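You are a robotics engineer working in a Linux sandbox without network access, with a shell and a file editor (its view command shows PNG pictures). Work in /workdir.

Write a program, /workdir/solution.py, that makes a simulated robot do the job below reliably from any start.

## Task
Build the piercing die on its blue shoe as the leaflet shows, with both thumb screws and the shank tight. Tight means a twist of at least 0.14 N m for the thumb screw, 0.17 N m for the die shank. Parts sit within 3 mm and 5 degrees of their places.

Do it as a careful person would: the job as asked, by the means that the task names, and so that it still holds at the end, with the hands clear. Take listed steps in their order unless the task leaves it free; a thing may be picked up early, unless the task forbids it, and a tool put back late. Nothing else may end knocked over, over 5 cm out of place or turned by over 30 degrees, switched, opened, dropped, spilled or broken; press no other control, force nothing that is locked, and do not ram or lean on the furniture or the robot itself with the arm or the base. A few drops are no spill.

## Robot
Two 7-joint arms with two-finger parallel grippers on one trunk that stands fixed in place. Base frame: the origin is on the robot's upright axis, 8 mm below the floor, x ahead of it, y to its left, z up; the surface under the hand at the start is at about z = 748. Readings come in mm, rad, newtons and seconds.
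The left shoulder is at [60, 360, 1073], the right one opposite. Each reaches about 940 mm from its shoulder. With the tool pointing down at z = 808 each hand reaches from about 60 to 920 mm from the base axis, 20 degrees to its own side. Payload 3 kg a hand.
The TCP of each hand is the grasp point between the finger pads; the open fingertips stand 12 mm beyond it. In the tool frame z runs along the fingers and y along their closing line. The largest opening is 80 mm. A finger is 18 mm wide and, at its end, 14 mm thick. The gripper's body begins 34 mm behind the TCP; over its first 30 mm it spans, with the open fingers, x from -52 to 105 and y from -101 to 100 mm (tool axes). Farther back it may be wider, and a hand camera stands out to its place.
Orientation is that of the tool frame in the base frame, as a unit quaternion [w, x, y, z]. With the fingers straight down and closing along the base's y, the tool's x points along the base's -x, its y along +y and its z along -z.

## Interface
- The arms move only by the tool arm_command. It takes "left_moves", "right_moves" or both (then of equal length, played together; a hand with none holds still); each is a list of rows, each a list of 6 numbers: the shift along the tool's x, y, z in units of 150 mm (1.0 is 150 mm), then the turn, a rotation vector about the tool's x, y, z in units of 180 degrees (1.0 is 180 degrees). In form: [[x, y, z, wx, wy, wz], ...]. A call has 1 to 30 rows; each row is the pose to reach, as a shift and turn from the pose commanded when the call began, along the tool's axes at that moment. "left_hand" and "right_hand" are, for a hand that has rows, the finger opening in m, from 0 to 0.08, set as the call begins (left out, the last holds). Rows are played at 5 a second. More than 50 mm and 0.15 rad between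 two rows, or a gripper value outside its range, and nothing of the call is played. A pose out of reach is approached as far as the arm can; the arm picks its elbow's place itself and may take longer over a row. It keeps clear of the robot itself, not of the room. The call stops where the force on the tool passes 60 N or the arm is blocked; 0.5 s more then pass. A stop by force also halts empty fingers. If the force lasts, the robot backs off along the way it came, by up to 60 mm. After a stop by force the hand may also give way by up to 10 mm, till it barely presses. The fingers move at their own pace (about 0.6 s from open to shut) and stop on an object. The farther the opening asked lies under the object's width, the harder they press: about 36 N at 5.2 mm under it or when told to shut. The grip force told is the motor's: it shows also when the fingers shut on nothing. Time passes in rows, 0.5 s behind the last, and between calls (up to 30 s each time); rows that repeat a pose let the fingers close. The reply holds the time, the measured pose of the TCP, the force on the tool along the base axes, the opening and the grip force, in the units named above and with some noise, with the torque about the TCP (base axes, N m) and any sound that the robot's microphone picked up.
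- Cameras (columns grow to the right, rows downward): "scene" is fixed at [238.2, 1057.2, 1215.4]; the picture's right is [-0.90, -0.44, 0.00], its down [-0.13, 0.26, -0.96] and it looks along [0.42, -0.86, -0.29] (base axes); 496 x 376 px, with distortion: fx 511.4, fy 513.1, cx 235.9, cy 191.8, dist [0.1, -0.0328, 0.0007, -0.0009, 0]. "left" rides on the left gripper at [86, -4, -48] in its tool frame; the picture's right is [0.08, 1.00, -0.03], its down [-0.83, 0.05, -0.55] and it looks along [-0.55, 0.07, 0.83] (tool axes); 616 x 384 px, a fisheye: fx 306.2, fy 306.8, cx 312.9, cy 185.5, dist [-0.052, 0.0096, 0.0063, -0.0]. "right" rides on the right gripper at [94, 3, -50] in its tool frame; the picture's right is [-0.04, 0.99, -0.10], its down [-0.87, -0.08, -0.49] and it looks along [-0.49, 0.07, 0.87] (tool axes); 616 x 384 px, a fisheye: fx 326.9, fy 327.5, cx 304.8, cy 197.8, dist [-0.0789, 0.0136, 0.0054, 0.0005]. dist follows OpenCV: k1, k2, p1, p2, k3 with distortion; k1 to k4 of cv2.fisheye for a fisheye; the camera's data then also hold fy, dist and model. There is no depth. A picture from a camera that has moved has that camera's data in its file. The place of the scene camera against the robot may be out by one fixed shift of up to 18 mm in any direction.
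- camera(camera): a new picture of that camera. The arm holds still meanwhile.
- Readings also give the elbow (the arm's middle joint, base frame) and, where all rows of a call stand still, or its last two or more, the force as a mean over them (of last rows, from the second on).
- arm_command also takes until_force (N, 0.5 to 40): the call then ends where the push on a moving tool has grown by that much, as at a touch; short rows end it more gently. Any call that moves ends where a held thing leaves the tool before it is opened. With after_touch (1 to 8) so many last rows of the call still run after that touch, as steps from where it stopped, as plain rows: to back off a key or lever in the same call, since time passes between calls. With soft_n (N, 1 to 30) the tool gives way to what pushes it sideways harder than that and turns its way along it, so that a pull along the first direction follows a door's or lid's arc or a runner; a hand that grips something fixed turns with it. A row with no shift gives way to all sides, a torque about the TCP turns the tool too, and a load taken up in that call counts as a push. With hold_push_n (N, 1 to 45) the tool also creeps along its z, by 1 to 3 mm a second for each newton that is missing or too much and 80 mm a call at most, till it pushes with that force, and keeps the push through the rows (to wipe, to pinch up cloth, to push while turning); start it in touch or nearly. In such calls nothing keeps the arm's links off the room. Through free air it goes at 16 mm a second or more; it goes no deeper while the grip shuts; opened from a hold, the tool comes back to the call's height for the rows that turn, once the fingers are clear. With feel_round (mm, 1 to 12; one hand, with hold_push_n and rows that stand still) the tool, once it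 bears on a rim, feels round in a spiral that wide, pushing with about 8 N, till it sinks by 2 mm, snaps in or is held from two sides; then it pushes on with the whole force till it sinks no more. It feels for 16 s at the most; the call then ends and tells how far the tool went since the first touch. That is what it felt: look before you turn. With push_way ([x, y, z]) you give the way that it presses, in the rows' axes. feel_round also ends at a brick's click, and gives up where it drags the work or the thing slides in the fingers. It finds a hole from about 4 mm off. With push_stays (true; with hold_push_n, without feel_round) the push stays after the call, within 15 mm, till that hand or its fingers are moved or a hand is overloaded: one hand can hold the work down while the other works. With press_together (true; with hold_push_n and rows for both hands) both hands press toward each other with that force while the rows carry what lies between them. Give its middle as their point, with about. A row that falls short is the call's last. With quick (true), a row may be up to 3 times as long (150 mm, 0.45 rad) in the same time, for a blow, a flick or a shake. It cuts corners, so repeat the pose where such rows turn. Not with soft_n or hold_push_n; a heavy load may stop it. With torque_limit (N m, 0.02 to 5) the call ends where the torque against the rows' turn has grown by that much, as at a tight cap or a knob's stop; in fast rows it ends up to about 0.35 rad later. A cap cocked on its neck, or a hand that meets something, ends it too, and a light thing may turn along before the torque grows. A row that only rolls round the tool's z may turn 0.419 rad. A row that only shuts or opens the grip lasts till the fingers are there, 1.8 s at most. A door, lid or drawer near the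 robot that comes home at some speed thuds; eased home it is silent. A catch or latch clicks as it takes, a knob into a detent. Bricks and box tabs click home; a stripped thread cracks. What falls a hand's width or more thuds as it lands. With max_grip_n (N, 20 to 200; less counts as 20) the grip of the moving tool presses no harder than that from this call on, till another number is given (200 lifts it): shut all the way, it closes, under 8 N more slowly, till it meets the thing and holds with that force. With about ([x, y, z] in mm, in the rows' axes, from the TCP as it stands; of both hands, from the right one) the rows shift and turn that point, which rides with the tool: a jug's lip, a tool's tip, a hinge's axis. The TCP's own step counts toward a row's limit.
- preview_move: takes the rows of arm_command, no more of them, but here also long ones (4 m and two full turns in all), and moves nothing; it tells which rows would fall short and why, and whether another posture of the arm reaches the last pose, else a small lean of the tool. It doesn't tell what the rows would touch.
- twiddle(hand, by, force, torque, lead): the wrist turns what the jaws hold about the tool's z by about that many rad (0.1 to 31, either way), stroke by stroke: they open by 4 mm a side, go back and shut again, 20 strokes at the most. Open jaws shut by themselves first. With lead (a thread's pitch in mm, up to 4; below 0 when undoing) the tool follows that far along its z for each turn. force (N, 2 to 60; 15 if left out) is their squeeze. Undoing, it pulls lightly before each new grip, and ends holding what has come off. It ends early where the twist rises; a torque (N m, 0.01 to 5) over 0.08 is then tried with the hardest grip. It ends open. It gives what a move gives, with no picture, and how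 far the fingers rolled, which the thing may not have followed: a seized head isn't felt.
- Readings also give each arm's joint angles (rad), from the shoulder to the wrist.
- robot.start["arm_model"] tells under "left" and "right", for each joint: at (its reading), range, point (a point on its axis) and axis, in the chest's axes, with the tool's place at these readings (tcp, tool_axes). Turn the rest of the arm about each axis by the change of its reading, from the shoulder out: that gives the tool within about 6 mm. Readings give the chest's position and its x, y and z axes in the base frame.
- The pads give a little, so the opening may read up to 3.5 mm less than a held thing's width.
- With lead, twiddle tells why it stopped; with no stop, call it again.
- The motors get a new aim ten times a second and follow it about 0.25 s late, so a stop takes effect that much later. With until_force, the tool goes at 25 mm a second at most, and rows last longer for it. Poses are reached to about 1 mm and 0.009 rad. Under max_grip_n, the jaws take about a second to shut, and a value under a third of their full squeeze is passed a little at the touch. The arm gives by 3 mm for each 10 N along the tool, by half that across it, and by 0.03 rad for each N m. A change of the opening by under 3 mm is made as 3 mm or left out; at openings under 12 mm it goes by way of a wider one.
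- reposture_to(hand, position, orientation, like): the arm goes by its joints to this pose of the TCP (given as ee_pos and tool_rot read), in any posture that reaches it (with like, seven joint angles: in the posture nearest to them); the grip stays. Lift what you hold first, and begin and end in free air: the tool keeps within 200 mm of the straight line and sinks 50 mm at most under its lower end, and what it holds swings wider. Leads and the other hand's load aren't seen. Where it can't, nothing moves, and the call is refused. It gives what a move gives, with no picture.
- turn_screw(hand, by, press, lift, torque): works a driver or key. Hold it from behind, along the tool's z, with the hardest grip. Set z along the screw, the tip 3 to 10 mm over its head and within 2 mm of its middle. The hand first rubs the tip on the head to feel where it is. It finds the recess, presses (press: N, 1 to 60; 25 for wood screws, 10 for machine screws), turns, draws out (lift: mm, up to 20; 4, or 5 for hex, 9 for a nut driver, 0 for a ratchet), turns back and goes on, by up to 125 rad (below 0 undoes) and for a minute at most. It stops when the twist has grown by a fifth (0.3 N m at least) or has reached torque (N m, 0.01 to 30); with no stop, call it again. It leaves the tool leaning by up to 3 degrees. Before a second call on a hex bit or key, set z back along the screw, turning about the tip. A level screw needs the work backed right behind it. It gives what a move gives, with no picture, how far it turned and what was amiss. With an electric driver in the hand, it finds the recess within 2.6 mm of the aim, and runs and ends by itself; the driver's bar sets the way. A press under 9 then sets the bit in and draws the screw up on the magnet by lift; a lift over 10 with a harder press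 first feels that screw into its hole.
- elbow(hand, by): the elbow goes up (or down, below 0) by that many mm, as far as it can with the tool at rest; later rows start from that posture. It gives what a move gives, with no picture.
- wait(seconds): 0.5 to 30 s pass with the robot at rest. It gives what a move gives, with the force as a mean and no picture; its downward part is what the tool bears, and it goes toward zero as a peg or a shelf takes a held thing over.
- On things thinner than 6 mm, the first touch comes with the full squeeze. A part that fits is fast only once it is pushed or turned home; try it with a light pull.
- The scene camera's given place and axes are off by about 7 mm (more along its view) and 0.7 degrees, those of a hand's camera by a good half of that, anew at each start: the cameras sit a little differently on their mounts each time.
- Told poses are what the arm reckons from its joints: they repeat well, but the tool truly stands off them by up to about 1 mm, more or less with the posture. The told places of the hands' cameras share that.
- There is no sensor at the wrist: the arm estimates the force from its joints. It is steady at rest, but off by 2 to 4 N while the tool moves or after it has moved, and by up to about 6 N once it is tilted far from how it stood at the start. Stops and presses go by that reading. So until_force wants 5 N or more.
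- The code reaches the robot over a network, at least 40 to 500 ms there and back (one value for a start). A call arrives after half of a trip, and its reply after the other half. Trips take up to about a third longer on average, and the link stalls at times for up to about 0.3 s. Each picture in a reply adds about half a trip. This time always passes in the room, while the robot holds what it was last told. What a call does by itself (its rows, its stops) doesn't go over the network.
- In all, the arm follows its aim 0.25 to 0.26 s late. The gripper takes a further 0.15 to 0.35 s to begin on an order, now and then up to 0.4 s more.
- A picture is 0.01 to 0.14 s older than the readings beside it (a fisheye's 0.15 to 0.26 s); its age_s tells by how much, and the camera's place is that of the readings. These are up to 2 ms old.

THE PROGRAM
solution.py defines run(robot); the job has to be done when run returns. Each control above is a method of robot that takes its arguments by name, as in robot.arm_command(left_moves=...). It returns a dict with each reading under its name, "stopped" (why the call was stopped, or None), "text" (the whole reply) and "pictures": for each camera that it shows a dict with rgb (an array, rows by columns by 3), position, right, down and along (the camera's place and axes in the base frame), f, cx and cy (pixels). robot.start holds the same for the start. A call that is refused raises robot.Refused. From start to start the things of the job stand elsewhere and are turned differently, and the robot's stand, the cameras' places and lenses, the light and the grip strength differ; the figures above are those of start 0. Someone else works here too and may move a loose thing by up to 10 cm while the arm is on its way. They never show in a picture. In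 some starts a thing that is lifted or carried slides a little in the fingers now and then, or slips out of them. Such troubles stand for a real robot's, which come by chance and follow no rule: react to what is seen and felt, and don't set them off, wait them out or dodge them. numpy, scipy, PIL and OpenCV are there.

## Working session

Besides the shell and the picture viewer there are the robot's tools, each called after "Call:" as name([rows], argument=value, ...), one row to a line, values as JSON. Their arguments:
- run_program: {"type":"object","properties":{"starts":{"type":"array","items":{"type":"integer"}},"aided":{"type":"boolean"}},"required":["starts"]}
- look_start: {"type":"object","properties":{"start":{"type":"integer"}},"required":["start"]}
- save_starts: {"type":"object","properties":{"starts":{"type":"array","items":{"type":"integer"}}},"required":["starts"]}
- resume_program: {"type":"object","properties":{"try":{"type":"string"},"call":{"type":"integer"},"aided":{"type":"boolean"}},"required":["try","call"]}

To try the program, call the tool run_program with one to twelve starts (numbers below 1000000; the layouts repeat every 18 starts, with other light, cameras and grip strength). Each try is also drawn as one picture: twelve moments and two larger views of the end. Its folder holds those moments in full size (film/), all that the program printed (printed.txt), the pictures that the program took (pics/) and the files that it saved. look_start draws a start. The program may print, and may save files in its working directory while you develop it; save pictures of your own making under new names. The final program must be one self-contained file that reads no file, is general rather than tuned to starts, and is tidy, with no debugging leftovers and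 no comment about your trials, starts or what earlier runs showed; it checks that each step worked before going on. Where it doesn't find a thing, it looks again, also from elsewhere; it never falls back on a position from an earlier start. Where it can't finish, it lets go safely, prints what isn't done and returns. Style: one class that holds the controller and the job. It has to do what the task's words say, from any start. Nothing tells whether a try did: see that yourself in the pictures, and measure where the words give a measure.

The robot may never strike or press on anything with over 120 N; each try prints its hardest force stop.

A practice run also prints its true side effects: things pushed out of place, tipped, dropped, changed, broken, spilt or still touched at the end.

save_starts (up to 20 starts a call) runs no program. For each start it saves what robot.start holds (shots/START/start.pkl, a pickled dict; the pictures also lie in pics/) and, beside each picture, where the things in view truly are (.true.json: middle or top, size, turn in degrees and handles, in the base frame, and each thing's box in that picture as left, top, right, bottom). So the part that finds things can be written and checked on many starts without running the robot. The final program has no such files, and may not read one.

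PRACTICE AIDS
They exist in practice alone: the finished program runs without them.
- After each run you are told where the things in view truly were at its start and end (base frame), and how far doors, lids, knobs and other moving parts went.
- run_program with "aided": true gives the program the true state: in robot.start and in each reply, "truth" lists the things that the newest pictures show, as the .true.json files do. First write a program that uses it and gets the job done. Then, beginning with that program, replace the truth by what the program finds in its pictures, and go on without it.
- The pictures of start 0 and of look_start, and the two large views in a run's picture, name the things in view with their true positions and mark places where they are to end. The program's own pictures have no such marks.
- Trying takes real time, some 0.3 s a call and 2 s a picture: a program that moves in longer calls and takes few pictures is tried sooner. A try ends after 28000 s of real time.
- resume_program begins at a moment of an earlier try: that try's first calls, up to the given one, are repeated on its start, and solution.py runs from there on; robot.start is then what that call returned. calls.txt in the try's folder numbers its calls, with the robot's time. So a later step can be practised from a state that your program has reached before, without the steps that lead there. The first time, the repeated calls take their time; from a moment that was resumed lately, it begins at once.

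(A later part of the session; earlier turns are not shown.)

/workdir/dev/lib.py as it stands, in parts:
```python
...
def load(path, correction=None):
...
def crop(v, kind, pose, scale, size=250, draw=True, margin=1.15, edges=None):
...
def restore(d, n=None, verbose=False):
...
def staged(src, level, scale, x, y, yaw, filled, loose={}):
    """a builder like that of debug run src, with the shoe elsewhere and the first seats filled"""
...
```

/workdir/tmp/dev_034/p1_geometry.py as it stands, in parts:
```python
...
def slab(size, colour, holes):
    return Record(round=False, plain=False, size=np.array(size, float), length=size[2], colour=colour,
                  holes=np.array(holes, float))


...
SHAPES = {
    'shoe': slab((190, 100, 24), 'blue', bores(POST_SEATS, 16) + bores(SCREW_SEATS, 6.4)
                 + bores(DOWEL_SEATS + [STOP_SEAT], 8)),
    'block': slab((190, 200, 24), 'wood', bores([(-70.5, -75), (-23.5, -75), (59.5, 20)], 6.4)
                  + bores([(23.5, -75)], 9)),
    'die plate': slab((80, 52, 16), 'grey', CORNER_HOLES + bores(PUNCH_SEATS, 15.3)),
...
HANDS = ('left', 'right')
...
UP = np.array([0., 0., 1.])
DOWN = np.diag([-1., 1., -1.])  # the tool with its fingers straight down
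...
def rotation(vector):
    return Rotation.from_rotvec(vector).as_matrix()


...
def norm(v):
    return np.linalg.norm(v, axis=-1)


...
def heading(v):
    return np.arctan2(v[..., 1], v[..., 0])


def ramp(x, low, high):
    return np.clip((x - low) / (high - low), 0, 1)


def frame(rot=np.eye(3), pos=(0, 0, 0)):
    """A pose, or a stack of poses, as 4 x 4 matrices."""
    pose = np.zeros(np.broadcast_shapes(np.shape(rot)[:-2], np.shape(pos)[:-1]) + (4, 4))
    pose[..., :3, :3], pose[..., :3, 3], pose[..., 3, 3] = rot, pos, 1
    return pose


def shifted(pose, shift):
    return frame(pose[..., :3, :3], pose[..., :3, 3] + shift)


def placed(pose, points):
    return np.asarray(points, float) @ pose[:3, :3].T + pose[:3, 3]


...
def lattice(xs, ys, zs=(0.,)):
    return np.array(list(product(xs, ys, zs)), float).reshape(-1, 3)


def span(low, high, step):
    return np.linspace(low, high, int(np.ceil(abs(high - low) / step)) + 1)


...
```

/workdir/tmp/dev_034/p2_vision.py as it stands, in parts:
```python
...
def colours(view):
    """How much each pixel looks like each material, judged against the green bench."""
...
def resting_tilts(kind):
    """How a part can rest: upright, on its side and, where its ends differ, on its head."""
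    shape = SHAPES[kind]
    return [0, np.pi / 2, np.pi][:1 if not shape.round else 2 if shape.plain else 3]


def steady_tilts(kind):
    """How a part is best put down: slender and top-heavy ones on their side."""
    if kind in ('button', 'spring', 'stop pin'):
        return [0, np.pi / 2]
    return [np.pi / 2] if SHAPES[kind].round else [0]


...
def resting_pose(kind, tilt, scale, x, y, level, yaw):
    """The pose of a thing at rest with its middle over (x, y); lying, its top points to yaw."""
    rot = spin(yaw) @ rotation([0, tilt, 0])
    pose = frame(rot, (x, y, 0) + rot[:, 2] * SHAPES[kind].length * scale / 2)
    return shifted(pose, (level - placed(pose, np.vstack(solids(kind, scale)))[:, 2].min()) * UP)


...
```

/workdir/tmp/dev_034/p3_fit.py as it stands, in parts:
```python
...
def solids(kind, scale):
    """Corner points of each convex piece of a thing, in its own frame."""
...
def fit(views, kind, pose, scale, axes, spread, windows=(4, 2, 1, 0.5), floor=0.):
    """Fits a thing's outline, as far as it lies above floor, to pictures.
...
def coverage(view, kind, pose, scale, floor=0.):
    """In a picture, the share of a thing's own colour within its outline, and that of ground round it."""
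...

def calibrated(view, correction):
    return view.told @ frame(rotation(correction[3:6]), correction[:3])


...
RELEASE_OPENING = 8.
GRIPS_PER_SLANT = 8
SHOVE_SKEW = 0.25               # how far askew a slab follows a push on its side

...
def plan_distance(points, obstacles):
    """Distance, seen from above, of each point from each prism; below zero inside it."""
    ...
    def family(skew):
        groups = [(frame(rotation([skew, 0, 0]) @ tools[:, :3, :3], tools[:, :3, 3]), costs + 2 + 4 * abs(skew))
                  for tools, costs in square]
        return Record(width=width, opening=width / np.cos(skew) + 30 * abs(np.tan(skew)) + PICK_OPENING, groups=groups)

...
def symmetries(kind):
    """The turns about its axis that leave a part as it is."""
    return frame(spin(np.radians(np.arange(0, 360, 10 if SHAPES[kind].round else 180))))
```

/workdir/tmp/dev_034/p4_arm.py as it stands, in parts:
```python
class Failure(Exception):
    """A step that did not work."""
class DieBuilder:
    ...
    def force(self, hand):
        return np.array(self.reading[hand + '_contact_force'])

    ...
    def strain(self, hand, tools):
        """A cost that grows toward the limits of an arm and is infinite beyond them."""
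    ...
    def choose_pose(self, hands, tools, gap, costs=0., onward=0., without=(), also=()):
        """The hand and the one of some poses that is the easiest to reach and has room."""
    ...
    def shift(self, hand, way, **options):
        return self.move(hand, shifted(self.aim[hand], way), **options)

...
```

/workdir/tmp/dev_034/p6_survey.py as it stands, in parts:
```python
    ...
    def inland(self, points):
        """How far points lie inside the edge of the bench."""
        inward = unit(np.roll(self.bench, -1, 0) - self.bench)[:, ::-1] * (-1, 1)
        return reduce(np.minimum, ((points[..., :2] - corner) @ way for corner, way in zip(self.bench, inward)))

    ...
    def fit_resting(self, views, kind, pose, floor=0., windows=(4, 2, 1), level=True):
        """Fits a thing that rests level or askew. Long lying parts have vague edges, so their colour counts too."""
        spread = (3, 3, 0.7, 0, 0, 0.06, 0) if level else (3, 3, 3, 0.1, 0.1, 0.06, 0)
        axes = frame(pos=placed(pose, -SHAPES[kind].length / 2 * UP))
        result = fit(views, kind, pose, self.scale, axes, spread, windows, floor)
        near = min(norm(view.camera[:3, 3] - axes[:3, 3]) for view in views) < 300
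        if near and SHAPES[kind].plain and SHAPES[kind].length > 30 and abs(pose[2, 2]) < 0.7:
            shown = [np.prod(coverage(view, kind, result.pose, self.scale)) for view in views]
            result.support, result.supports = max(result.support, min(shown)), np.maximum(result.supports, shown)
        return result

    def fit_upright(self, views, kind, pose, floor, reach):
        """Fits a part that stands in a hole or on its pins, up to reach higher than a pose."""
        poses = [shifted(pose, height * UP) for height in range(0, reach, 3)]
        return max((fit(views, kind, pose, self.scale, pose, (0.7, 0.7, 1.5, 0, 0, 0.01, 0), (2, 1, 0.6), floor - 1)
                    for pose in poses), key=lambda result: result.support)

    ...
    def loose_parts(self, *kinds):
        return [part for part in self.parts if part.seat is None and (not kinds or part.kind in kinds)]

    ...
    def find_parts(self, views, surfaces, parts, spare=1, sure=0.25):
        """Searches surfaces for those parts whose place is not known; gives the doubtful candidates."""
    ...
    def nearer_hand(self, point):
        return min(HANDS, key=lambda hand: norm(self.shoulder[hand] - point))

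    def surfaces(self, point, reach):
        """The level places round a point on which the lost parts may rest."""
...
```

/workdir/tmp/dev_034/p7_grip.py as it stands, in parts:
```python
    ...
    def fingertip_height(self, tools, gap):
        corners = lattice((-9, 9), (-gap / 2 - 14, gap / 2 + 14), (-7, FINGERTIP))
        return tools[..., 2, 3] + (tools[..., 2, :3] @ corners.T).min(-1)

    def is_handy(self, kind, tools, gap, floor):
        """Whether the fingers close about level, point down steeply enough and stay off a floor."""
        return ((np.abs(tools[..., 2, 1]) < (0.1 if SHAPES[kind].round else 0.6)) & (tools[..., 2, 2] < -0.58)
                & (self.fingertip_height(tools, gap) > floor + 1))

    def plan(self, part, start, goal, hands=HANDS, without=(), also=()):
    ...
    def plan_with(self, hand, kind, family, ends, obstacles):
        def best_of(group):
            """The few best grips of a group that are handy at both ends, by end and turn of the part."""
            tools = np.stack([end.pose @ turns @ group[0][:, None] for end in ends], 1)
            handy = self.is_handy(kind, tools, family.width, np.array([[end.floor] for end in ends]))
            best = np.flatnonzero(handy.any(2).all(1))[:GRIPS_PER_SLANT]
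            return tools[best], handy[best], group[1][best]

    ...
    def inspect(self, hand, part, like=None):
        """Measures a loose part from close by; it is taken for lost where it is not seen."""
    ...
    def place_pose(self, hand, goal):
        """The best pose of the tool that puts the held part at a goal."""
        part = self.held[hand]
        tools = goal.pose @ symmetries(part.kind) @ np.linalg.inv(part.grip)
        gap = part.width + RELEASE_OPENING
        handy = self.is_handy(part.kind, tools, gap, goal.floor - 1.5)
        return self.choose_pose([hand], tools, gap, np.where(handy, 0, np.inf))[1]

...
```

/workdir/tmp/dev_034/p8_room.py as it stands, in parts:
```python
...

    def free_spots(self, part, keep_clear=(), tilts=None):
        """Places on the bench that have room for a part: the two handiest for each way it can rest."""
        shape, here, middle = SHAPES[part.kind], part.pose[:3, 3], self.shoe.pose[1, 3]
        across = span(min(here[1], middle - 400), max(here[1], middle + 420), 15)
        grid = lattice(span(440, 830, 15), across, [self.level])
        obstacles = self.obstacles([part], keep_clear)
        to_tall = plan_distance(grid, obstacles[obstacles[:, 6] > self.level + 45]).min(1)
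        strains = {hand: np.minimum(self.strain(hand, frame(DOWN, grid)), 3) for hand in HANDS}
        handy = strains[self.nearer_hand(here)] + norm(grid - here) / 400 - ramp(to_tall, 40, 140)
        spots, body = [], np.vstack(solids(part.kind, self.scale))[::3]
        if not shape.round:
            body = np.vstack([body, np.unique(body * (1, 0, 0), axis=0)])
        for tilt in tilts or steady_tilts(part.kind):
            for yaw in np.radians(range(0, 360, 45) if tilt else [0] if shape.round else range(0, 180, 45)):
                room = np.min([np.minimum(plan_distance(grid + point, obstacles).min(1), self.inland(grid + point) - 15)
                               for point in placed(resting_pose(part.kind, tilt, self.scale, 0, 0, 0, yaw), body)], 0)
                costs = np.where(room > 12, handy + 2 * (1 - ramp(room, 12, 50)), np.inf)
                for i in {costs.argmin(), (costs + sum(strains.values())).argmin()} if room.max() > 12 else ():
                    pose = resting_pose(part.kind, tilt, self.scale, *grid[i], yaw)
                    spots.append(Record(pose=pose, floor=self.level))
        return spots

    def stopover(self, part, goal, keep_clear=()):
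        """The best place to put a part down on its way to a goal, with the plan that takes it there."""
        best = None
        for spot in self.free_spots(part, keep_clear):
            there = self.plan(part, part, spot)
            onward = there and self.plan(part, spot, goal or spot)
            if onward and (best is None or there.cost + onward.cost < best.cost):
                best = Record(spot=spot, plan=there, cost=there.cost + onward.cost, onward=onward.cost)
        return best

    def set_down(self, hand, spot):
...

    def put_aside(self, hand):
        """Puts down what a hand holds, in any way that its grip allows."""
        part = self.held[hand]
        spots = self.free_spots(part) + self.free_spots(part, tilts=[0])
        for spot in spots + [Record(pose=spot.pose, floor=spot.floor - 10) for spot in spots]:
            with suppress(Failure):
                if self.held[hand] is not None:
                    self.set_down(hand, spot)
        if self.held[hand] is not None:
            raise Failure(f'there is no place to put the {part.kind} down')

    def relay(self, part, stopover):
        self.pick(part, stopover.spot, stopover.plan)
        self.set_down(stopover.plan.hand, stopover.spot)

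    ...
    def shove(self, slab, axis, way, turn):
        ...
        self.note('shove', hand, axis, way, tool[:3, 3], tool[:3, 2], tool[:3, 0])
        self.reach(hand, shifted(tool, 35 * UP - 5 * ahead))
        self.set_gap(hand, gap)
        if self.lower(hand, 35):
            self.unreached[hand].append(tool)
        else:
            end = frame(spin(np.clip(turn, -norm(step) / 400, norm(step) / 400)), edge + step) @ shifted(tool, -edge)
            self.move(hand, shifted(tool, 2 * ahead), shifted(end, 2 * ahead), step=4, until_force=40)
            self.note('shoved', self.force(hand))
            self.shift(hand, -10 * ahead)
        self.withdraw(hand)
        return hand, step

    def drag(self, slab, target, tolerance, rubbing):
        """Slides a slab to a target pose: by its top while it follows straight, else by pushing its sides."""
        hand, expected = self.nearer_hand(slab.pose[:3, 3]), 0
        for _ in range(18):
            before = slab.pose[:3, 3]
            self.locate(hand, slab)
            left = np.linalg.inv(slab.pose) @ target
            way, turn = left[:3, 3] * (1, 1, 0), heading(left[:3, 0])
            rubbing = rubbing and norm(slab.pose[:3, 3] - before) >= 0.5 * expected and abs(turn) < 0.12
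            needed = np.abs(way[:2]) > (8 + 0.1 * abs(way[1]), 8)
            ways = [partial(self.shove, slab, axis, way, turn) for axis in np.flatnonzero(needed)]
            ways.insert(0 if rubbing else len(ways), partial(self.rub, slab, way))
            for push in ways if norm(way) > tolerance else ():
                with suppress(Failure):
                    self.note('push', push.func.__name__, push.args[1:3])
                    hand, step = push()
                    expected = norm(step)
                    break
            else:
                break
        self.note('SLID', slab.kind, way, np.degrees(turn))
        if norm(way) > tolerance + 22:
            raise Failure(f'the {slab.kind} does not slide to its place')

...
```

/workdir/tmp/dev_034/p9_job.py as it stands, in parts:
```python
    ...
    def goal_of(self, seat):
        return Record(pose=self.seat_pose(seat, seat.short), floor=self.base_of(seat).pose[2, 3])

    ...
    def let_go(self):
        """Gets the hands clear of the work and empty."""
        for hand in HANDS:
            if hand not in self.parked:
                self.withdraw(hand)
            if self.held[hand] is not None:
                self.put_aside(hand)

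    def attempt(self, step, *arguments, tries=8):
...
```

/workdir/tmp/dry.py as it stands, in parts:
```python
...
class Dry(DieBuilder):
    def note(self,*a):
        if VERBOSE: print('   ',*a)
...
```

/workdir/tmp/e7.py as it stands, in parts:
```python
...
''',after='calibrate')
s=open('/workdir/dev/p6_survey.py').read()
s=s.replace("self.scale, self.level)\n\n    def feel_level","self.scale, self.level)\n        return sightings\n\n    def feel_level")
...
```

```bash
cd /workdir
python - <<'E'
import re
p='/workdir/dev/p7_grip.py'; s=open(p).read()
s=s.replace('''    def is_handy(self, kind, tools, gap, floor):
        """Whether the fingers close about level, point down steeply enough and stay off a floor."""
        return ((np.abs(tools[..., 2, 1]) < (0.1 if SHAPES[kind].round else 0.6)) & (tools[..., 2, 2] < -0.58)
                & (self.fingertip_height(tools, gap) > floor + 1))
''','''    def is_handy(self, kind, tools, gap, floor, lean=MOST_LEAN):
        """Whether the fingers close about level, point down steeply enough and stay off a floor."""
        return ((np.abs(tools[..., 2, 1]) < (0.1 if SHAPES[kind].round else 0.6)) & (tools[..., 2, 2] < -np.cos(lean))
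                & (self.fingertip_height(tools, gap) > floor + 1))
''')
s=s.replace('''            handy = self.is_handy(kind, tools, family.width, np.array([[end.floor] for end in ends]))
''','''            handy = self.is_handy(kind, tools, family.width, np.array([[end.floor] for end in ends]), PLANNED_LEAN)
''')
open(p,'w').write(s)
p='/workdir/dev/p3_fit.py'; s=open(p).read()
s=s.replace('''GRIPS_PER_SLANT = 8
''','''PLANNED_LEAN = 0.952            # of the fingers from straight down
MOST_LEAN = 1.25                # for a part that has turned in the fingers
GRIPS_PER_SLANT = 8
''')
open(p,'w').write(s)

p='/workdir/dev/p8_room.py'; s=open(p).read()
a=s.index('    def free_spots('); b=s.index('    def stopover(')
s=s[:a]+'''    def bench_places(self, part, tilt, keep_clear=()):
        """For each yaw of a resting part: its pose at the origin, the places with room for it and their costs."""
        shape, here, middle = SHAPES[part.kind], part.pose[:3, 3], self.shoe.pose[1, 3]
        across = span(min(here[1], middle - 400), max(here[1], middle + 420), 15)
        grid = lattice(span(440, 830, 15), across, [self.level])
        obstacles = self.obstacles([part], keep_clear)
        to_tall = plan_distance(grid, obstacles[obstacles[:, 6] > self.level + 45]).min(1)
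        costs, body = norm(grid - here) / 400 - ramp(to_tall, 40, 140), np.vstack(solids(part.kind, self.scale))[::3]
        if not shape.round:
            body = np.vstack([body, np.unique(body * (1, 0, 0), axis=0)])
        for yaw in np.radians(range(0, 360, 45) if tilt == np.pi / 2 else [0] if shape.round else range(0, 180, 45)):
            pose = resting_pose(part.kind, tilt, self.scale, 0, 0, 0, yaw)
            room = np.min([np.minimum(plan_distance(grid + point, obstacles).min(1), self.inland(grid + point) - 15)
                           for point in placed(pose, body)], 0)
            if room.max() > 12:
                yield pose, grid[room > 12], (costs + 2 * (1 - ramp(room, 12, 50)))[room > 12]

    def free_spots(self, part, keep_clear):
        """The two handiest of those places for each way that a part rests steadily."""
        for tilt in steady_tilts(part.kind):
            for pose, places, costs in self.bench_places(part, tilt, keep_clear):
                strains = {hand: np.minimum(self.strain(hand, frame(DOWN, places)), 3) for hand in HANDS}
                costs += strains[self.nearer_hand(part.pose[:3, 3])]
                for i in {costs.argmin(), (costs + sum(strains.values())).argmin()}:
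                    yield Record(pose=shifted(pose, places[i]), floor=self.level)

'''+s[b:]
a=s.index('    def put_aside('); b=s.index('    def relay(')
s=s[:a]+'''    def spot_for(self, hand):
        """The best place on the bench for what a hand holds, in any way that its grip allows."""
        part, options = self.held[hand], []
        gap = part.width + RELEASE_OPENING
        for tilt in resting_tilts(part.kind):
            for pose, places, costs in self.bench_places(part, tilt):
                tools = pose @ symmetries(part.kind) @ np.linalg.inv(part.grip)
                for tool in tools[self.is_handy(part.kind, tools, gap, -10)]:
                    awkward = (tilt not in steady_tilts(part.kind)) + 2 * (self.fingertip_height(tool, gap) < -0.5)
                    options.append((shifted(tool, places), costs + 4 * awkward))
        if not options:
            raise Failure(f'there is no way to put the {part.kind} down')
        tools, costs = map(np.concatenate, zip(*options))
        return Record(pose=self.choose_pose([hand], tools, gap, costs)[1] @ part.grip, floor=self.level - 10)

'''+s[b:]
open(p,'w').write(s)
p='/workdir/dev/p9_job.py'; s=open(p).read()
s=s.replace('''                self.put_aside(hand)
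''','''                self.set_down(hand, self.spot_for(hand))
''')
open(p,'w').write(s)
E
grep -n "put_aside\|free_spots" dev/*.py tmp/dry.py
cat > tmp/t31.py <<'E'
exec(open('/workdir/dev/lib.py').read())
import time
b=staged('025_start237',749.5,0.94,619,-106,-84,17)
g=pickle.load(open('tmp/g.pkl','rb'))[0]
part=b.loose_parts()[0]; seat=b.seats[-1]; goal=b.goal_of(seat); print(part.pose[:3,3], b.block.pose[:3,3])
part.width=23.5; b.held['right']=part
for turn in (0,0.1,-0.1,0.2,-0.2,.3,-.3):
  for down in (0,5):
    part.grip=frame(rotation([0,turn,0]))@g@frame(pos=(0,0,-down))
    try: r=np.degrees(np.arccos(-b.place_pose('right',goal)[2,2])).round()
    except Failure as f: r=f
    t=time.time()
    try:
        s=b.spot_for('right'); tl=b.place_pose('right',s); ok=(s.pose[:3,3].round(),s.pose[:3,2],np.degrees(np.arccos(-tl[2,2])).round(), b.fingertip_height(tl,31)-b.level)
    except Failure as f: ok=f
    print(turn,down,r,ok,round(time.time()-t,1))
E
python tmp/t31.py
```

```text
dev/p8_room.py:21:    def free_spots(self, part, keep_clear):
dev/p8_room.py:33:        for spot in self.free_spots(part, keep_clear):
[734.58  19.98 761.11] [736.53 166.71 771.89]
0 0 52.0 (array([751.,   5., 761.]), array([-0.71,  0.71,  0.  ]), np.float64(38.0), np.float64(1.9246575154727452)) 0.6
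0 5 52.0 (array([766., -10., 761.]), array([-0.71,  0.71,  0.  ]), np.float64(38.0), np.float64(1.9246575154727452)) 0.6
0.1 0 58.0 (array([766., -10., 761.]), array([-0.71,  0.71,  0.  ]), np.float64(32.0), np.float64(1.9809026246272197)) 0.6
0.1 5 58.0 (array([766.,   5., 761.]), array([-0.71,  0.71,  0.  ]), np.float64(32.0), np.float64(1.9809026246272197)) 0.6
-0.1 0 47.0 (array([785., -56., 761.]), array([-0., -1.,  0.]), np.float64(43.0), np.float64(2.0182742296594824)) 0.7
-0.1 5 47.0 (array([785., -41., 761.]), array([-0., -1.,  0.]), np.float64(43.0), np.float64(2.0182742296594824)) 0.7
0.2 0 64.0 (array([766., -10., 761.]), array([-0.71,  0.71,  0.  ]), np.float64(26.0), np.float64(2.186447574584804)) 0.6
0.2 5 64.0 (array([766., -10., 761.]), array([-0.71,  0.71,  0.  ]), np.float64(26.0), np.float64(2.186447574584804)) 0.6
-0.2 0 41.0 (array([800., -56., 761.]), array([-0., -1.,  0.]), np.float64(49.0), np.float64(2.2608173799252427)) 0.7
-0.2 5 41.0 (array([800., -56., 761.]), array([-0., -1.,  0.]), np.float64(49.0), np.float64(2.2608173799252427)) 0.7
0.3 0 70.0 (array([766., -10., 761.]), array([-0.71,  0.71,  0.  ]), np.float64(20.0), np.float64(2.539238628149292)) 0.6
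0.3 5 70.0 (array([766., -10., 761.]), array([-0.71,  0.71,  0.  ]), np.float64(20.0), np.float64(2.539238628149292)) 0.6
-0.3 0 35.0 no hand gets to [ 460. -507.  791.] 2.0
-0.3 5 35.0 no hand gets to [ 460. -507.  796.] 2.0
```

```bash
cd /workdir; python - <<'E'
p='/workdir/dev/p8_room.py'; s=open(p).read()
a=s.index('    def spot_for('); b=s.index('    def relay(')
s=s[:a]+'''    def spot_for(self, hand):
        """The best place on the bench for what a hand holds, in any way that its grip allows."""
        part = self.held[hand]
        gap, holds = part.width + RELEASE_OPENING, symmetries(part.kind) @ np.linalg.inv(part.grip)
        for tilt, drop in product(steady_tilts(part.kind) + [0], (1.5, 10)):
            options = [(shifted(tool, places), costs) for pose, places, costs in self.bench_places(part, tilt)
                       for tool in pose @ holds if self.is_handy(part.kind, tool, gap, -drop)]
            if options:
                with suppress(Failure):
                    tools, costs = map(np.concatenate, zip(*options))
                    _, tool = self.choose_pose([hand], tools, gap, costs)
                    return Record(pose=tool @ part.grip, floor=self.level - drop)
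        raise Failure(f'there is no place to put the {part.kind} down')

'''+s[b:]
open(p,'w').write(s)
E
python tmp/t31.py; cat tmp/t32.py; python tmp/t32.py | tail -50
```

```text
[734.58  19.98 761.11] [736.53 166.71 771.89]
0 0 52.0 (array([751.,   5., 761.]), array([-0.71,  0.71,  0.  ]), np.float64(38.0), np.float64(1.9246575154727452)) 0.4
0 5 52.0 (array([766., -10., 761.]), array([-0.71,  0.71,  0.  ]), np.float64(38.0), np.float64(1.9246575154727452)) 0.4
0.1 0 58.0 (array([766., -10., 761.]), array([-0.71,  0.71,  0.  ]), np.float64(32.0), np.float64(1.9809026246272197)) 0.4
0.1 5 58.0 (array([766.,   5., 761.]), array([-0.71,  0.71,  0.  ]), np.float64(32.0), np.float64(1.9809026246272197)) 0.4
-0.1 0 47.0 (array([785., -56., 761.]), array([-0., -1.,  0.]), np.float64(43.0), np.float64(2.0182742296594824)) 0.5
-0.1 5 47.0 (array([785., -41., 761.]), array([-0., -1.,  0.]), np.float64(43.0), np.float64(2.0182742296594824)) 0.5
0.2 0 64.0 (array([766., -10., 761.]), array([-0.71,  0.71,  0.  ]), np.float64(26.0), np.float64(2.186447574584804)) 0.4
0.2 5 64.0 (array([766., -10., 761.]), array([-0.71,  0.71,  0.  ]), np.float64(26.0), np.float64(2.186447574584804)) 0.4
-0.2 0 41.0 (array([800., -56., 761.]), array([-0., -1.,  0.]), np.float64(49.0), np.float64(2.2608173799252427)) 0.5
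-0.2 5 41.0 (array([800., -56., 761.]), array([-0., -1.,  0.]), np.float64(49.0), np.float64(2.2608173799252427)) 0.5
0.3 0 70.0 (array([766., -10., 761.]), array([-0.71,  0.71,  0.  ]), np.float64(20.0), np.float64(2.539238628149292)) 0.5
0.3 5 70.0 (array([766., -10., 761.]), array([-0.71,  0.71,  0.  ]), np.float64(20.0), np.float64(2.539238628149292)) 0.5
-0.3 0 35.0 (array([770.,   1., 803.]), array([-0., -0.,  1.]), np.float64(35.0), np.float64(26.00829679915512)) 3.7
-0.3 5 35.0 (array([770.,   1., 803.]), array([-0., -0.,  1.]), np.float64(35.0), np.float64(31.00829679915512)) 3.6
import glob,re,numpy as np
num=lambda s:np.array([float(x) for x in re.findall(r'-?\d+\.?\d*',s)])
for lg in sorted(glob.glob('runs/02[2-9]*/log.txt')):
    L=open(lg).read().split('CHECKPOINT shank')
    if len(L)<2: continue
    out=[];w=None
    for l in L[1].split('\n'):
        m=re.search(r'\] shove (\w+) (\d) \[(.*?)\]',l)
        if m: w=(int(m[2]),num(m[3]))
        m=re.search(r'shoved \[(.*?)\]',l)
        if m: F=np.linalg.norm(num(m[1]))
        m=re.search(r'located shoe \[(.*?)\]',l)
        if m and w: out.append(f'a{w[0]}:{min(abs(w[1][w[0]])+2,70):.0f}>{np.linalg.norm(num(m[1])):.0f}@{F:.0f}N'); w=None
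    if out: print(lg[5:-8],' '.join(out[:5]))
024_start220 a0:70>66@7N a1:70>68@8N a1:70>68@7N
024_start222 a1:70>68@5N a0:30>28@5N a1:37>34@8N
024_start223 a0:70>62@15N a0:45>38@14N a1:70>67@15N a1:49>46@14N
024_start233 a1:70>64@20N a1:70>65@18N a0:20>4@16N a1:38>33@16N
025_start234 a1:70>62@16N a0:34>21@20N a1:68>61@15N
025_start237 a1:70>63@15N a0:56>48@11N a1:70>64@11N a1:54>43@14N
025_start239 a0:48>45@9N a1:70>65@12N a1:70>66@10N
025_start242 a0:70>59@29N a0:64>54@28N a1:32>19@25N
025_start243 a1:70>64@16N a0:31>21@17N a1:31>19@17N
025_start244 a0:58>54@9N a1:70>62@7N a0:33>26@11N a1:54>49@8N
025_start245 a0:41>37@11N a1:70>64@10N a1:33>28@9N
025_start246 a1:70>64@6N a0:36>29@11N a1:53>49@10N
025_start247 a0:70>63@11N a1:70>64@11N a1:70>62@13N a0:39>33@10N
026_start248 a1:62>58@9N
026_start249 a1:70>66@12N a1:52>48@14N
026_start250 a1:70>67@15N a1:70>58@14N
026_start254 a1:70>65@9N a1:30>20@9N
026_start256 a0:70>53@10N a1:70>67@12N a1:70>67@10N
026_start257 a0:51>48@11N a1:70>64@10N a1:70>61@12N
026_start264 a0:38>31@5N a1:70>68@4N a1:41>39@5N
026_start265 a1:70>59@9N a1:70>60@7N a1:51>43@6N
026_start270 a0:40>33@11N a1:70>65@10N a1:70>62@8N
029_start1022 a1:64>54@10N
029_start288 a0:26>19@16N a1:70>59@12N a0:20>12@16N a1:70>59@14N
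029_start292 a0:67>64@11N a1:70>65@5N a1:70>67@8N
029_start293 a0:52>45@13N a1:70>65@9N a1:70>61@9N
029_start295 a0:70>66@11N a0:49>39@10N a1:70>68@8N a1:55>53@7N
029_start297 a0:31>20@20N a1:70>54@21N a1:42>29@19N
029_start299 a1:70>62@20N a0:18>9@17N a1:62>53@18N
029_start305 a1:70>68@2N a1:70>70@2N a1:44>37@2N
```

```bash
cd /workdir; python - <<'E'
p='/workdir/dev/p8_room.py'; s=open(p).read()
s=s.replace('''            self.note('shoved', self.force(hand))
            self.shift(hand, -10 * ahead)
''','''            for _ in range(2):      # the arm gives under the push
                lag = (end - self.tool(hand))[:3, 3] @ ahead
                self.note('shoved', self.force(hand), lag, self.reading['stopped'])
                if lag > 3:
                    self.shift(hand, min(lag, 20) * ahead, step=4)
            self.shift(hand, ((self.tool(hand) - self.aim[hand])[:3, 3] @ ahead - 7) * ahead)
''')
s=s.replace('''            left = np.linalg.inv(slab.pose) @ target
            way, turn = left[:3, 3] * (1, 1, 0), heading(left[:3, 0])
            rubbing = rubbing and norm(slab.pose[:3, 3] - before) >= 0.5 * expected and abs(turn) < 0.12
            needed = np.abs(way[:2]) > (8 + 0.1 * abs(way[1]), 8)
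            ways = [partial(self.shove, slab, axis, way, turn) for axis in np.flatnonzero(needed)]
''','''            left, moved = np.linalg.inv(slab.pose) @ target, norm(slab.pose[:3, 3] - before)
            way, turn = left[:3, 3] * (1, 1, 0), heading(left[:3, 0])
            needed = np.abs(way[:2]) > (8 + 0.1 * abs(way[1]), 8)
            ways = [partial(self.shove, slab, axis, way, turn) for axis in np.flatnonzero(needed)]
            if not rubbing and moved < 0.2 * expected:
                ways.reverse()
            rubbing = rubbing and moved >= 0.5 * expected and abs(turn) < 0.12
''')
open(p,'w').write(s)
E
python tmp/t33.py 2>&1 | tail -40; ls runs | tail -30; df -h /workdir | tail -1
```

```text
0.8888888888888888 [ 1.26  3.96 -3.43]
0.7931034482758621 [-3.12  3.79 -4.92]
0.8108108108108109 [-3.63 -1.43 -3.25]
0.7777777777777778 [-2.71  1.21 -3.57]
cand spring 2 0.14848363105647966 0.0030488682 574.0 -24.5 0.0 0.9902724 0.5365497076023392 0.0
cand spring 2 0.12295348187544075 0.03571428571428571 596.5 17.5 0.0 0.9906191 0.05409356725146198 0.0
cand spring 0 0.1644062310083818 0.44166666666666665 608.5 -29.5 23.039999999999964 0.5127972 0.6470588235294119 0.04933443943753815
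cand spring 0 0.125911506358789 0.3975409836065574 596.5 -17.5 23.039999999999964 0.53481853 1.0 0.05650377748639491
cand spring 2 0.5023961911337231 0.4693808 604.0 -11.5 23.039999999999964 0.8372468 1.0 0.16791569528817765
cand spring 2 0.34357054878475424 0.3680297397769517 614.5 5.0 23.039999999999964 0.7891795 1.0 0.07597965374382627
cand spring 2 0.18343545320872323 0.22514619883040934 604.0 -46.0 48.95999999999992 0.7667749 1.0 0.0
cand spring 2 0.10464089175043156 0.2815126050420168 616.0 -94.0 48.95999999999992 0.9661998 1.0 0.01738549139646418
cand spring hole 0.27391304347826084 [625.68 -18.15 828.53] 1.0 0.18905985 0.0
cand spring hole 0.2532467532467532 [ 644.08 -132.25  829.28] 1.0 0.18683176 0.0
found spring 0.16791569528817765 [586.67 -38.16 780.99] 0.0 23 
[[ -0.     0.84  -0.54 586.67]
 [ -0.    -0.54  -0.84 -38.16]
 [ -1.     0.     0.   780.99]
 [  0.     0.     0.     1.  ]] 23.039999999999964 ['blue', 'blue']
cand spring 0 0.2667834173856374 0.2489451476793249 593.1682330491142 -28.657814042113102 23.039999999999964 0.3798123 1.0 0.0
cand spring 0 0.17972550782486163 0.2119815668202765 591.6682330491142 -15.157814042113102 23.039999999999964 0.50631386 1.0 0.0
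cand spring 2 0.475966238303954 0.50620943 600.6682330491142 -16.657814042113102 23.039999999999964 0.8239053 1.0 0.18987620154712992
cand spring 2 0.3482852910587013 0.22666666666666666 609.6682330491142 2.8421859578868975 23.039999999999964 0.7933379 1.0 0.0
confirm spring 0.39325872 [0.39 0.39] [584.49 -37.49 781.16] [-2.18  0.67  0.17]
the spring is no longer where it was
0.40463477 [0.48 0.57 0.4 ] [602.25 -13.23 781.5 ]
(np.float32(0.79200226), np.float32(0.55138123))
(np.float32(0.7040733), np.float32(0.8071521))
(np.float32(0.70127285), np.float32(0.5770005))
(np.float32(0.5704752), np.float32(0.70781153))
028_start1019
028_start1020
028_start1021
028_start1022
028_start1023
028_start1024
029_start1016
029_start1022
029_start288
029_start292
029_start293
029_start295
029_start297
029_start299
029_start305
030_start1016
030_start188
030_start220
031_start1016
032_start1016
033_start1016
034_start1025
034_start1026
034_start1027
034_start1028
034_start1029
034_start1030
034_start1031
034_start1032
034_start1034
/dev/vda        252G   13G   69G  16% /
```

View /workdir/tmp/pv.png

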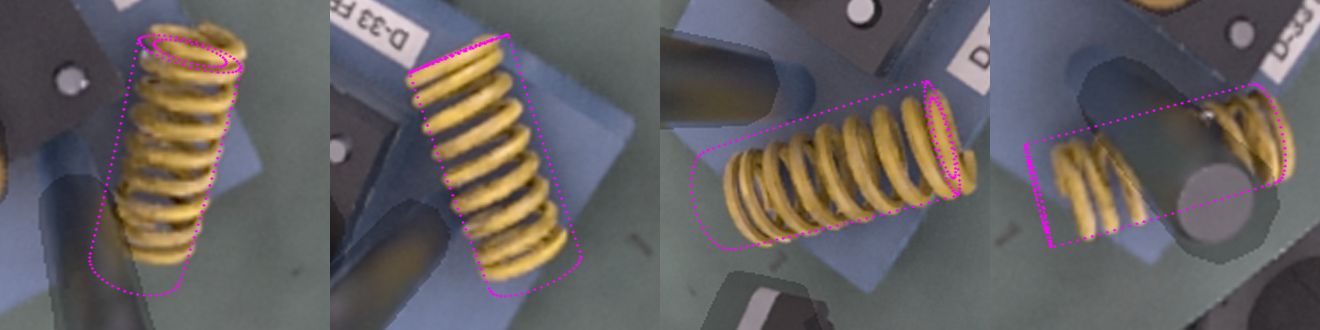

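```bash
cd /workdir; cat > tmp/t34.py <<'E'
exec(open('/workdir/dev/lib.py').read())
rows=[]
for d,ns in (('022_start199',(1323,1362,1672,1678,1692)),('022_start203',(1174,1217,1259,1273,1315))):
    ims=[]
    for n in ns:
        v=load(f'runs/{d}/v/{n:04d}.pkl'); st=v.state
        T=[t for t in v.truth if t['name']=='lift spring' and 45<t['tilt']<135]
        t=T[0]; print(d,n,t['centre'],t['yaw'],t['tilt'],t['size'],st['scale'],st['level'],norm(v.camera[:3,3]-t['centre']).round())
        best=max((resting_pose('spring',np.pi/2,st['scale'],*t['centre'][:2],t['foot_top_z'][0],np.radians(y)) for y in range(0,180,2)),key=lambda p:coverage(v,'spring',p,st['scale'])[0])
        print('   ',np.degrees(heading(best[:3,2])),coverage(v,'spring',best,st['scale']))
        ims.append(crop(v,'spring',best,st['scale'],280))
    rows.append(np.hstack(ims))
cv2.imwrite('tmp/pv.png',np.vstack(rows)[...,::-1])
E
python tmp/t34.py
```

```text
022_start199 1323 [831.0, -334.0, 751.0] -161.0 71 [25.0, 25.0, 59.0] 0.9270151553693907 730.690255770015 231.0
    80.0 (np.float32(0.74253625), np.float32(0.64570045))
022_start199 1362 [831.0, -334.0, 751.0] -161.0 71 [25.0, 25.0, 59.0] 0.9270151553693907 730.690255770015 154.0
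    104.0 (np.float32(0.5698321), np.float32(0.4467706))
022_start199 1672 [831.0, -334.0, 751.0] -161.0 71 [25.0, 25.0, 59.0] 0.9270151553693907 730.690255770015 208.0
    80.0 (np.float32(0.8881187), np.float32(0.71521765))
022_start199 1678 [831.0, -334.0, 751.0] -161.0 71 [25.0, 25.0, 59.0] 0.9270151553693907 730.690255770015 126.0
    78.0 (np.float32(0.7950411), np.float32(0.6487983))
022_start199 1692 [831.0, -334.0, 751.0] -161.0 71 [25.0, 25.0, 59.0] 0.9270151553693907 730.690255770015 125.0
    80.0 (np.float32(0.7874004), np.float32(0.67591786))
022_start203 1174 [605.0, 43.0, 752.0] 101.0 90 [27.0, 27.0, 63.0] 0.9828854122738164 739.8264912380043 413.0
    19.999999999999996 (np.float32(0.8205242), np.float32(0.7817871))
022_start203 1217 [605.0, 43.0, 752.0] 101.0 90 [27.0, 27.0, 63.0] 0.9828854122738164 739.8264912380043 163.0
    12.0 (np.float32(0.9089377), np.float32(0.7211049))
022_start203 1259 [605.0, 43.0, 752.0] 101.0 90 [27.0, 27.0, 63.0] 0.9828854122738164 739.8264912380043 163.0
    9.999999999999998 (np.float32(0.9131086), np.float32(0.7171616))
022_start203 1273 [605.0, 43.0, 752.0] 101.0 90 [27.0, 27.0, 63.0] 0.9828854122738164 739.8264912380043 211.0
    9.999999999999998 (np.float32(0.8794765), np.float32(0.7131799))
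022_start203 1315 [605.0, 43.0, 752.0] 101.0 90 [27.0, 27.0, 63.0] 0.9828854122738164 739.8264912380043 163.0
    9.999999999999998 (np.float32(0.9162196), np.float32(0.7275685))
```

View /workdir/tmp/pv.png

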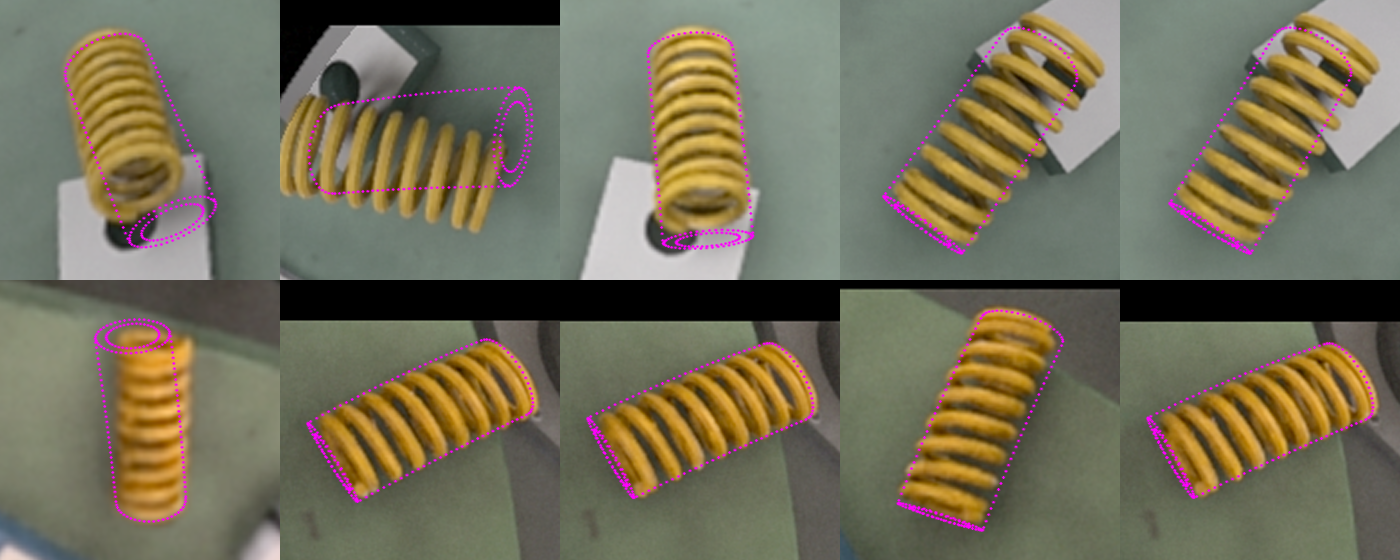

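```bash
cd /workdir; python - <<'E'
p='/workdir/dev/p3_fit.py'; s=open(p).read()
s=s.replace('''def calibrated(view, correction):
''','''def coils_closed(view, point):
    """A view that shows only what is yellow, with the gaps of a spring at a point filled in."""
    size = int(np.clip(12 * view.focal[0] / norm(view.camera[:3, 3] - point), 3, 45)) | 1
    brush = cv2.getStructuringElement(cv2.MORPH_ELLIPSE, (size, size))
    yellow = np.float32(cv2.morphologyEx(np.uint8(255 * view.colours['yellow']), cv2.MORPH_CLOSE, brush)) / 255
    return Record(**{**vars(view), 'shades': np.dstack([cv2.GaussianBlur(yellow, (0, 0), 1.5)] * 3), 'grain': 0.05,
                     'colours': {'yellow': yellow, 'ground': 1 - yellow}})


def calibrated(view, correction):
''')
open(p,'w').write(s)
p='/workdir/dev/p6_survey.py'; s=open(p).read()
old=s[s.index("        axes = frame(pos=placed(pose, -SHAPES[kind].length / 2 * UP))"):s.index("    def fit_upright(")]
new='''        axes = frame(pos=placed(pose, -SHAPES[kind].length / 2 * UP))
        near = min(norm(view.camera[:3, 3] - axes[:3, 3]) for view in views) < 300
        vague = near and SHAPES[kind].plain and SHAPES[kind].length > 30 and abs(pose[2, 2]) < 0.7
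        if vague and kind == 'spring':
            views = [coils_closed(view, axes[:3, 3]) for view in views]
        result = fit(views, kind, pose, self.scale, axes, spread, windows, floor)
        if vague:
            shown = [np.prod(coverage(view, kind, result.pose, self.scale)) for view in views]
            result.support, result.supports = max(result.support, min(shown)), np.maximum(result.supports, shown)
        return result

'''
s=s.replace(old,new)
open(p,'w').write(s)
E
cat > tmp/t35.py <<'E'
exec(open('/workdir/dev/lib.py').read())
import time
rows=[]
for d,pairs in (('022_start199',((1323,1678),(1672,1692),(1362,1672))),('022_start203',((1217,1273),(1273,1315)))):
    for ns in pairs:
        b=restore('runs/'+d,ns[0]); b.note=lambda *a:print('   ',*[round(float(x),2) if isinstance(x,(float,np.floating)) else x for x in a])
        V=[load(f'runs/{d}/v/{n:04d}.pkl') for n in ns]
        t=[t for t in V[0].truth if t['name']=='lift spring' and 45<t['tilt']<135][0]; c=np.array(t['centre'])
        sp=b.loose_parts('spring'); part=next((p for p in sp if p.pose is None),None) or min(sp,key=lambda p:norm(p.pose[:3,3]-c))
        part.pose=None; part.last=c; print(d,ns,c,t['tilt']); t0=time.time()
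        b.find_parts(V,b.surfaces(c,170),[part],sure=0.3)
        if part.pose is not None:
            print('found err',placed(part.pose,(0,0,-32*b.scale))-c,np.degrees(np.arccos(part.pose[2,2])),time.time()-t0)
            b.stereo=lambda *a,**k:V
            try:
                b.inspect('left',part); print('insp err',placed(part.pose,(0,0,-32*b.scale))-c,np.degrees(np.arccos(part.pose[2,2])))
                rows.append(np.vstack([crop(v,'spring',part.pose,b.scale,280) for v in V]))
            except Failure as f: print(f)
cv2.imwrite('tmp/pv.png',np.hstack(rows)[...,::-1])
E
python tmp/t35.py
```

```text
022_start199 (1323, 1678) [ 831. -334.  751.] 71
    cand spring 0 0.33 0.24 844.0 -315.0 0.0 0.89 1.0 0.0
    cand spring 0 0.28 0.3 836.5 -330.0 0.0 0.89 1.0 0.04
    cand spring 2 0.63 0.55 836.5 -313.5 0.0 0.99 1.0 0.29
    cand spring 2 0.54 0.92 830.5 -333.0 0.0 0.99 1.0 0.62
    cand spring 2 0.1 0.03 744.59 -162.73 22.43 0.95 0.0 0.0
    cand spring 0 0.21 0.23 828.26 -349.98 12.99 0.82 1.0 0.0
    cand spring 0 0.13 0.31 837.26 -358.98 12.99 0.8 1.0 0.03
    cand spring 2 0.67 0.64 829.76 -348.48 12.99 0.99 1.0 0.38
    cand spring 2 0.38 0.38 822.26 -364.98 12.99 0.85 1.0 0.09
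    found spring 0.62 [ 836.36 -305.56  743.16] 0.0 0 
found err [-1.31 -0.46 -7.84] 89.99999999999999 1.3867151737213135
    cand spring 0 0.32 0.16 842.86 -315.56 0.0 0.9 1.0 0.0
    cand spring 0 0.25 0.36 832.36 -342.56 0.0 0.99 1.0 0.1
    cand spring 2 0.63 0.55 836.86 -314.06 0.0 0.99 1.0 0.29
    cand spring 2 0.55 0.92 830.86 -333.56 0.0 0.99 1.0 0.62
    found spring 0.62 [ 836.37 -305.54  743.16] 0.0 0 
    confirm spring 0.79 [0.79 0.91] [ 836.24 -305.73  743.18] [-0.12 -0.19  0.02]
insp err [-1.62 -0.59 -7.82] 89.99999999999999
022_start199 (1672, 1692) [ 831. -334.  751.] 71
    cand spring 0 0.53 0.39 829.0 -333.0 0.0 0.95 1.0 0.14
    cand spring 0 0.36 0.29 833.5 -319.5 0.0 0.84 1.0 0.03
    cand spring 2 0.63 0.57 838.0 -315.0 0.0 1.0 1.0 0.31
    cand spring 2 0.58 0.92 833.5 -333.0 0.0 0.99 1.0 0.63
    cand spring 0 0.4 0.29 825.26 -351.48 12.99 0.81 1.0 0.03
    cand spring 0 0.19 0.33 823.76 -364.98 12.99 0.82 1.0 0.05
    cand spring 2 0.66 0.67 828.26 -343.98 12.99 0.99 1.0 0.42
    cand spring 2 0.42 0.42 823.76 -361.98 12.99 0.86 1.0 0.13
    found spring 0.63 [ 835.64 -305.56  743.27] 0.0 0 
found err [-0.32 -0.81 -7.73] 89.99999999999999 1.1871399879455566
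    cand spring 0 0.52 0.4 828.64 -332.06 0.0 0.95 1.0 0.15
    cand spring 0 0.32 0.29 834.64 -320.06 0.0 0.82 1.0 0.03
    cand spring 2 0.62 0.56 837.64 -314.06 0.0 1.0 1.0 0.3
    cand spring 2 0.58 0.92 833.14 -332.06 0.0 0.99 1.0 0.63
    found spring 0.63 [ 835.64 -305.56  743.27] 0.0 0 
    confirm spring 0.86 [0.86 0.9 ] [ 836.24 -305.64  743.35] [ 0.6  -0.08  0.08]
insp err [-1.13 -0.61 -7.65] 89.99999999999999
022_start199 (1362, 1672) [ 831. -334.  751.] 71
    cand spring 0 0.32 0.35 829.0 -333.0 0.0 0.96 1.0 0.09
    cand spring 0 0.16 0.23 827.5 -321.0 0.0 0.82 1.0 0.0
    cand spring 2 0.57 0.53 835.0 -315.0 0.0 0.92 1.0 0.25
    cand spring 2 0.51 0.86 835.0 -333.0 6.73 0.99 1.0 0.55
    cand spring 2 0.13 0.25 760.12 -151.76 22.18 0.59 1.0 0.0
    cand spring 2 0.07 0.23 737.62 -151.76 22.18 0.54 1.0 0.0
    cand spring 0 0.64 0.35 825.26 -349.98 12.99 0.76 1.0 0.09
    cand spring 0 0.27 0.5 823.76 -364.98 12.99 0.8 1.0 0.18
    cand spring 2 0.55 0.72 828.26 -343.98 12.99 0.95 1.0 0.42
    cand spring 2 0.39 0.41 826.76 -361.98 12.99 0.83 1.0 0.11
    found spring 0.55 [ 835.93 -306.31  742.4 ] -0.2 7 
found err [ 1.25 -0.95 -1.8 ] 103.24409307656889 1.5297791957855225
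    confirm spring 0.79 [0.94 0.79] [ 835.98 -306.36  742.3 ] [ 0.05 -0.05 -0.11]
insp err [ 1.23 -0.99 -1.91] 103.24409307656889
022_start203 (1217, 1273) [605.  43. 752.] 90
    cand spring 0 0.5 0.26 624.0 44.0 0.0 0.79 1.0 0.01
    cand spring 0 0.25 0.2 610.5 41.0 0.0 0.62 1.0 0.0
    cand spring 2 0.65 0.91 609.0 44.0 0.0 0.72 1.0 0.46
    cand spring 2 0.49 0.55 627.0 50.0 0.0 0.84 1.0 0.23
    cand spring 2 0.17 0.08 751.76 -5.26 23.85 0.98 0.31 0.0
    cand spring 2 0.16 0.02 759.26 18.74 23.85 0.97 0.76 0.0
    cand spring 2 0.16 0.09 711.26 35.24 50.39 0.98 1.0 0.0
    cand spring 2 0.15 0.01 675.26 -36.76 50.39 0.98 0.16 0.0
    found spring 0.46 [573.99  37.51 752.58] 0.0 0 
found err [-0.06  0.15  0.58] 89.99999999999999 1.364084005355835
    cand spring 0 0.5 0.26 623.99 44.01 0.0 0.8 1.0 0.01
    cand spring 0 0.24 0.21 610.49 41.01 0.0 0.62 1.0 0.0
    cand spring 2 0.65 0.91 610.49 44.01 0.0 0.72 1.0 0.46
    cand spring 2 0.46 0.53 628.49 51.51 0.0 0.84 1.0 0.21
    found spring 0.46 [574.03  37.5  752.59] 0.0 0 
    confirm spring 0.92 [0.93 0.92] [573.9   37.37 752.29] [-0.13 -0.13 -0.3 ]
insp err [-0.18  0.1   0.29] 89.99999999999999
022_start203 (1273, 1315) [605.  43. 752.] 90
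    cand spring 0 0.4 0.33 624.0 45.5 0.0 0.81 1.0 0.06
    cand spring 0 0.25 0.21 612.0 42.5 0.0 0.62 1.0 0.0
    cand spring 2 0.67 0.9 610.5 44.0 0.0 0.72 1.0 0.46
    cand spring 2 0.47 0.53 628.5 51.5 0.0 0.84 1.0 0.21
    cand spring 2 0.17 0.07 750.26 -5.26 23.85 0.98 0.48 0.0
    cand spring 2 0.15 0.03 754.76 18.74 23.85 0.97 0.57 0.0
    cand spring 2 0.15 0.01 675.26 -36.76 50.39 0.98 0.16 0.0
    cand spring 2 0.15 0.27 715.76 33.74 50.39 0.94 0.82 0.01
    found spring 0.46 [635.87  49.13 752.74] 0.0 0 
found err [-0.05  0.38  0.74] 89.99999999999999 1.368898868560791
    cand spring 0 0.46 0.2 619.87 43.63 0.0 0.77 1.0 0.0
    cand spring 0 0.23 0.16 634.87 46.63 0.0 0.8 1.0 0.0
    cand spring 2 0.66 0.9 609.37 43.63 0.0 0.72 1.0 0.46
    cand spring 2 0.49 0.54 627.37 49.63 0.0 0.84 1.0 0.22
    found spring 0.46 [635.85  49.1  752.73] 0.0 0 
    confirm spring 0.91 [0.91 0.93] [635.76  49.23 752.52] [-0.09  0.13 -0.21]
insp err [-0.14  0.36  0.52] 89.99999999999999
```

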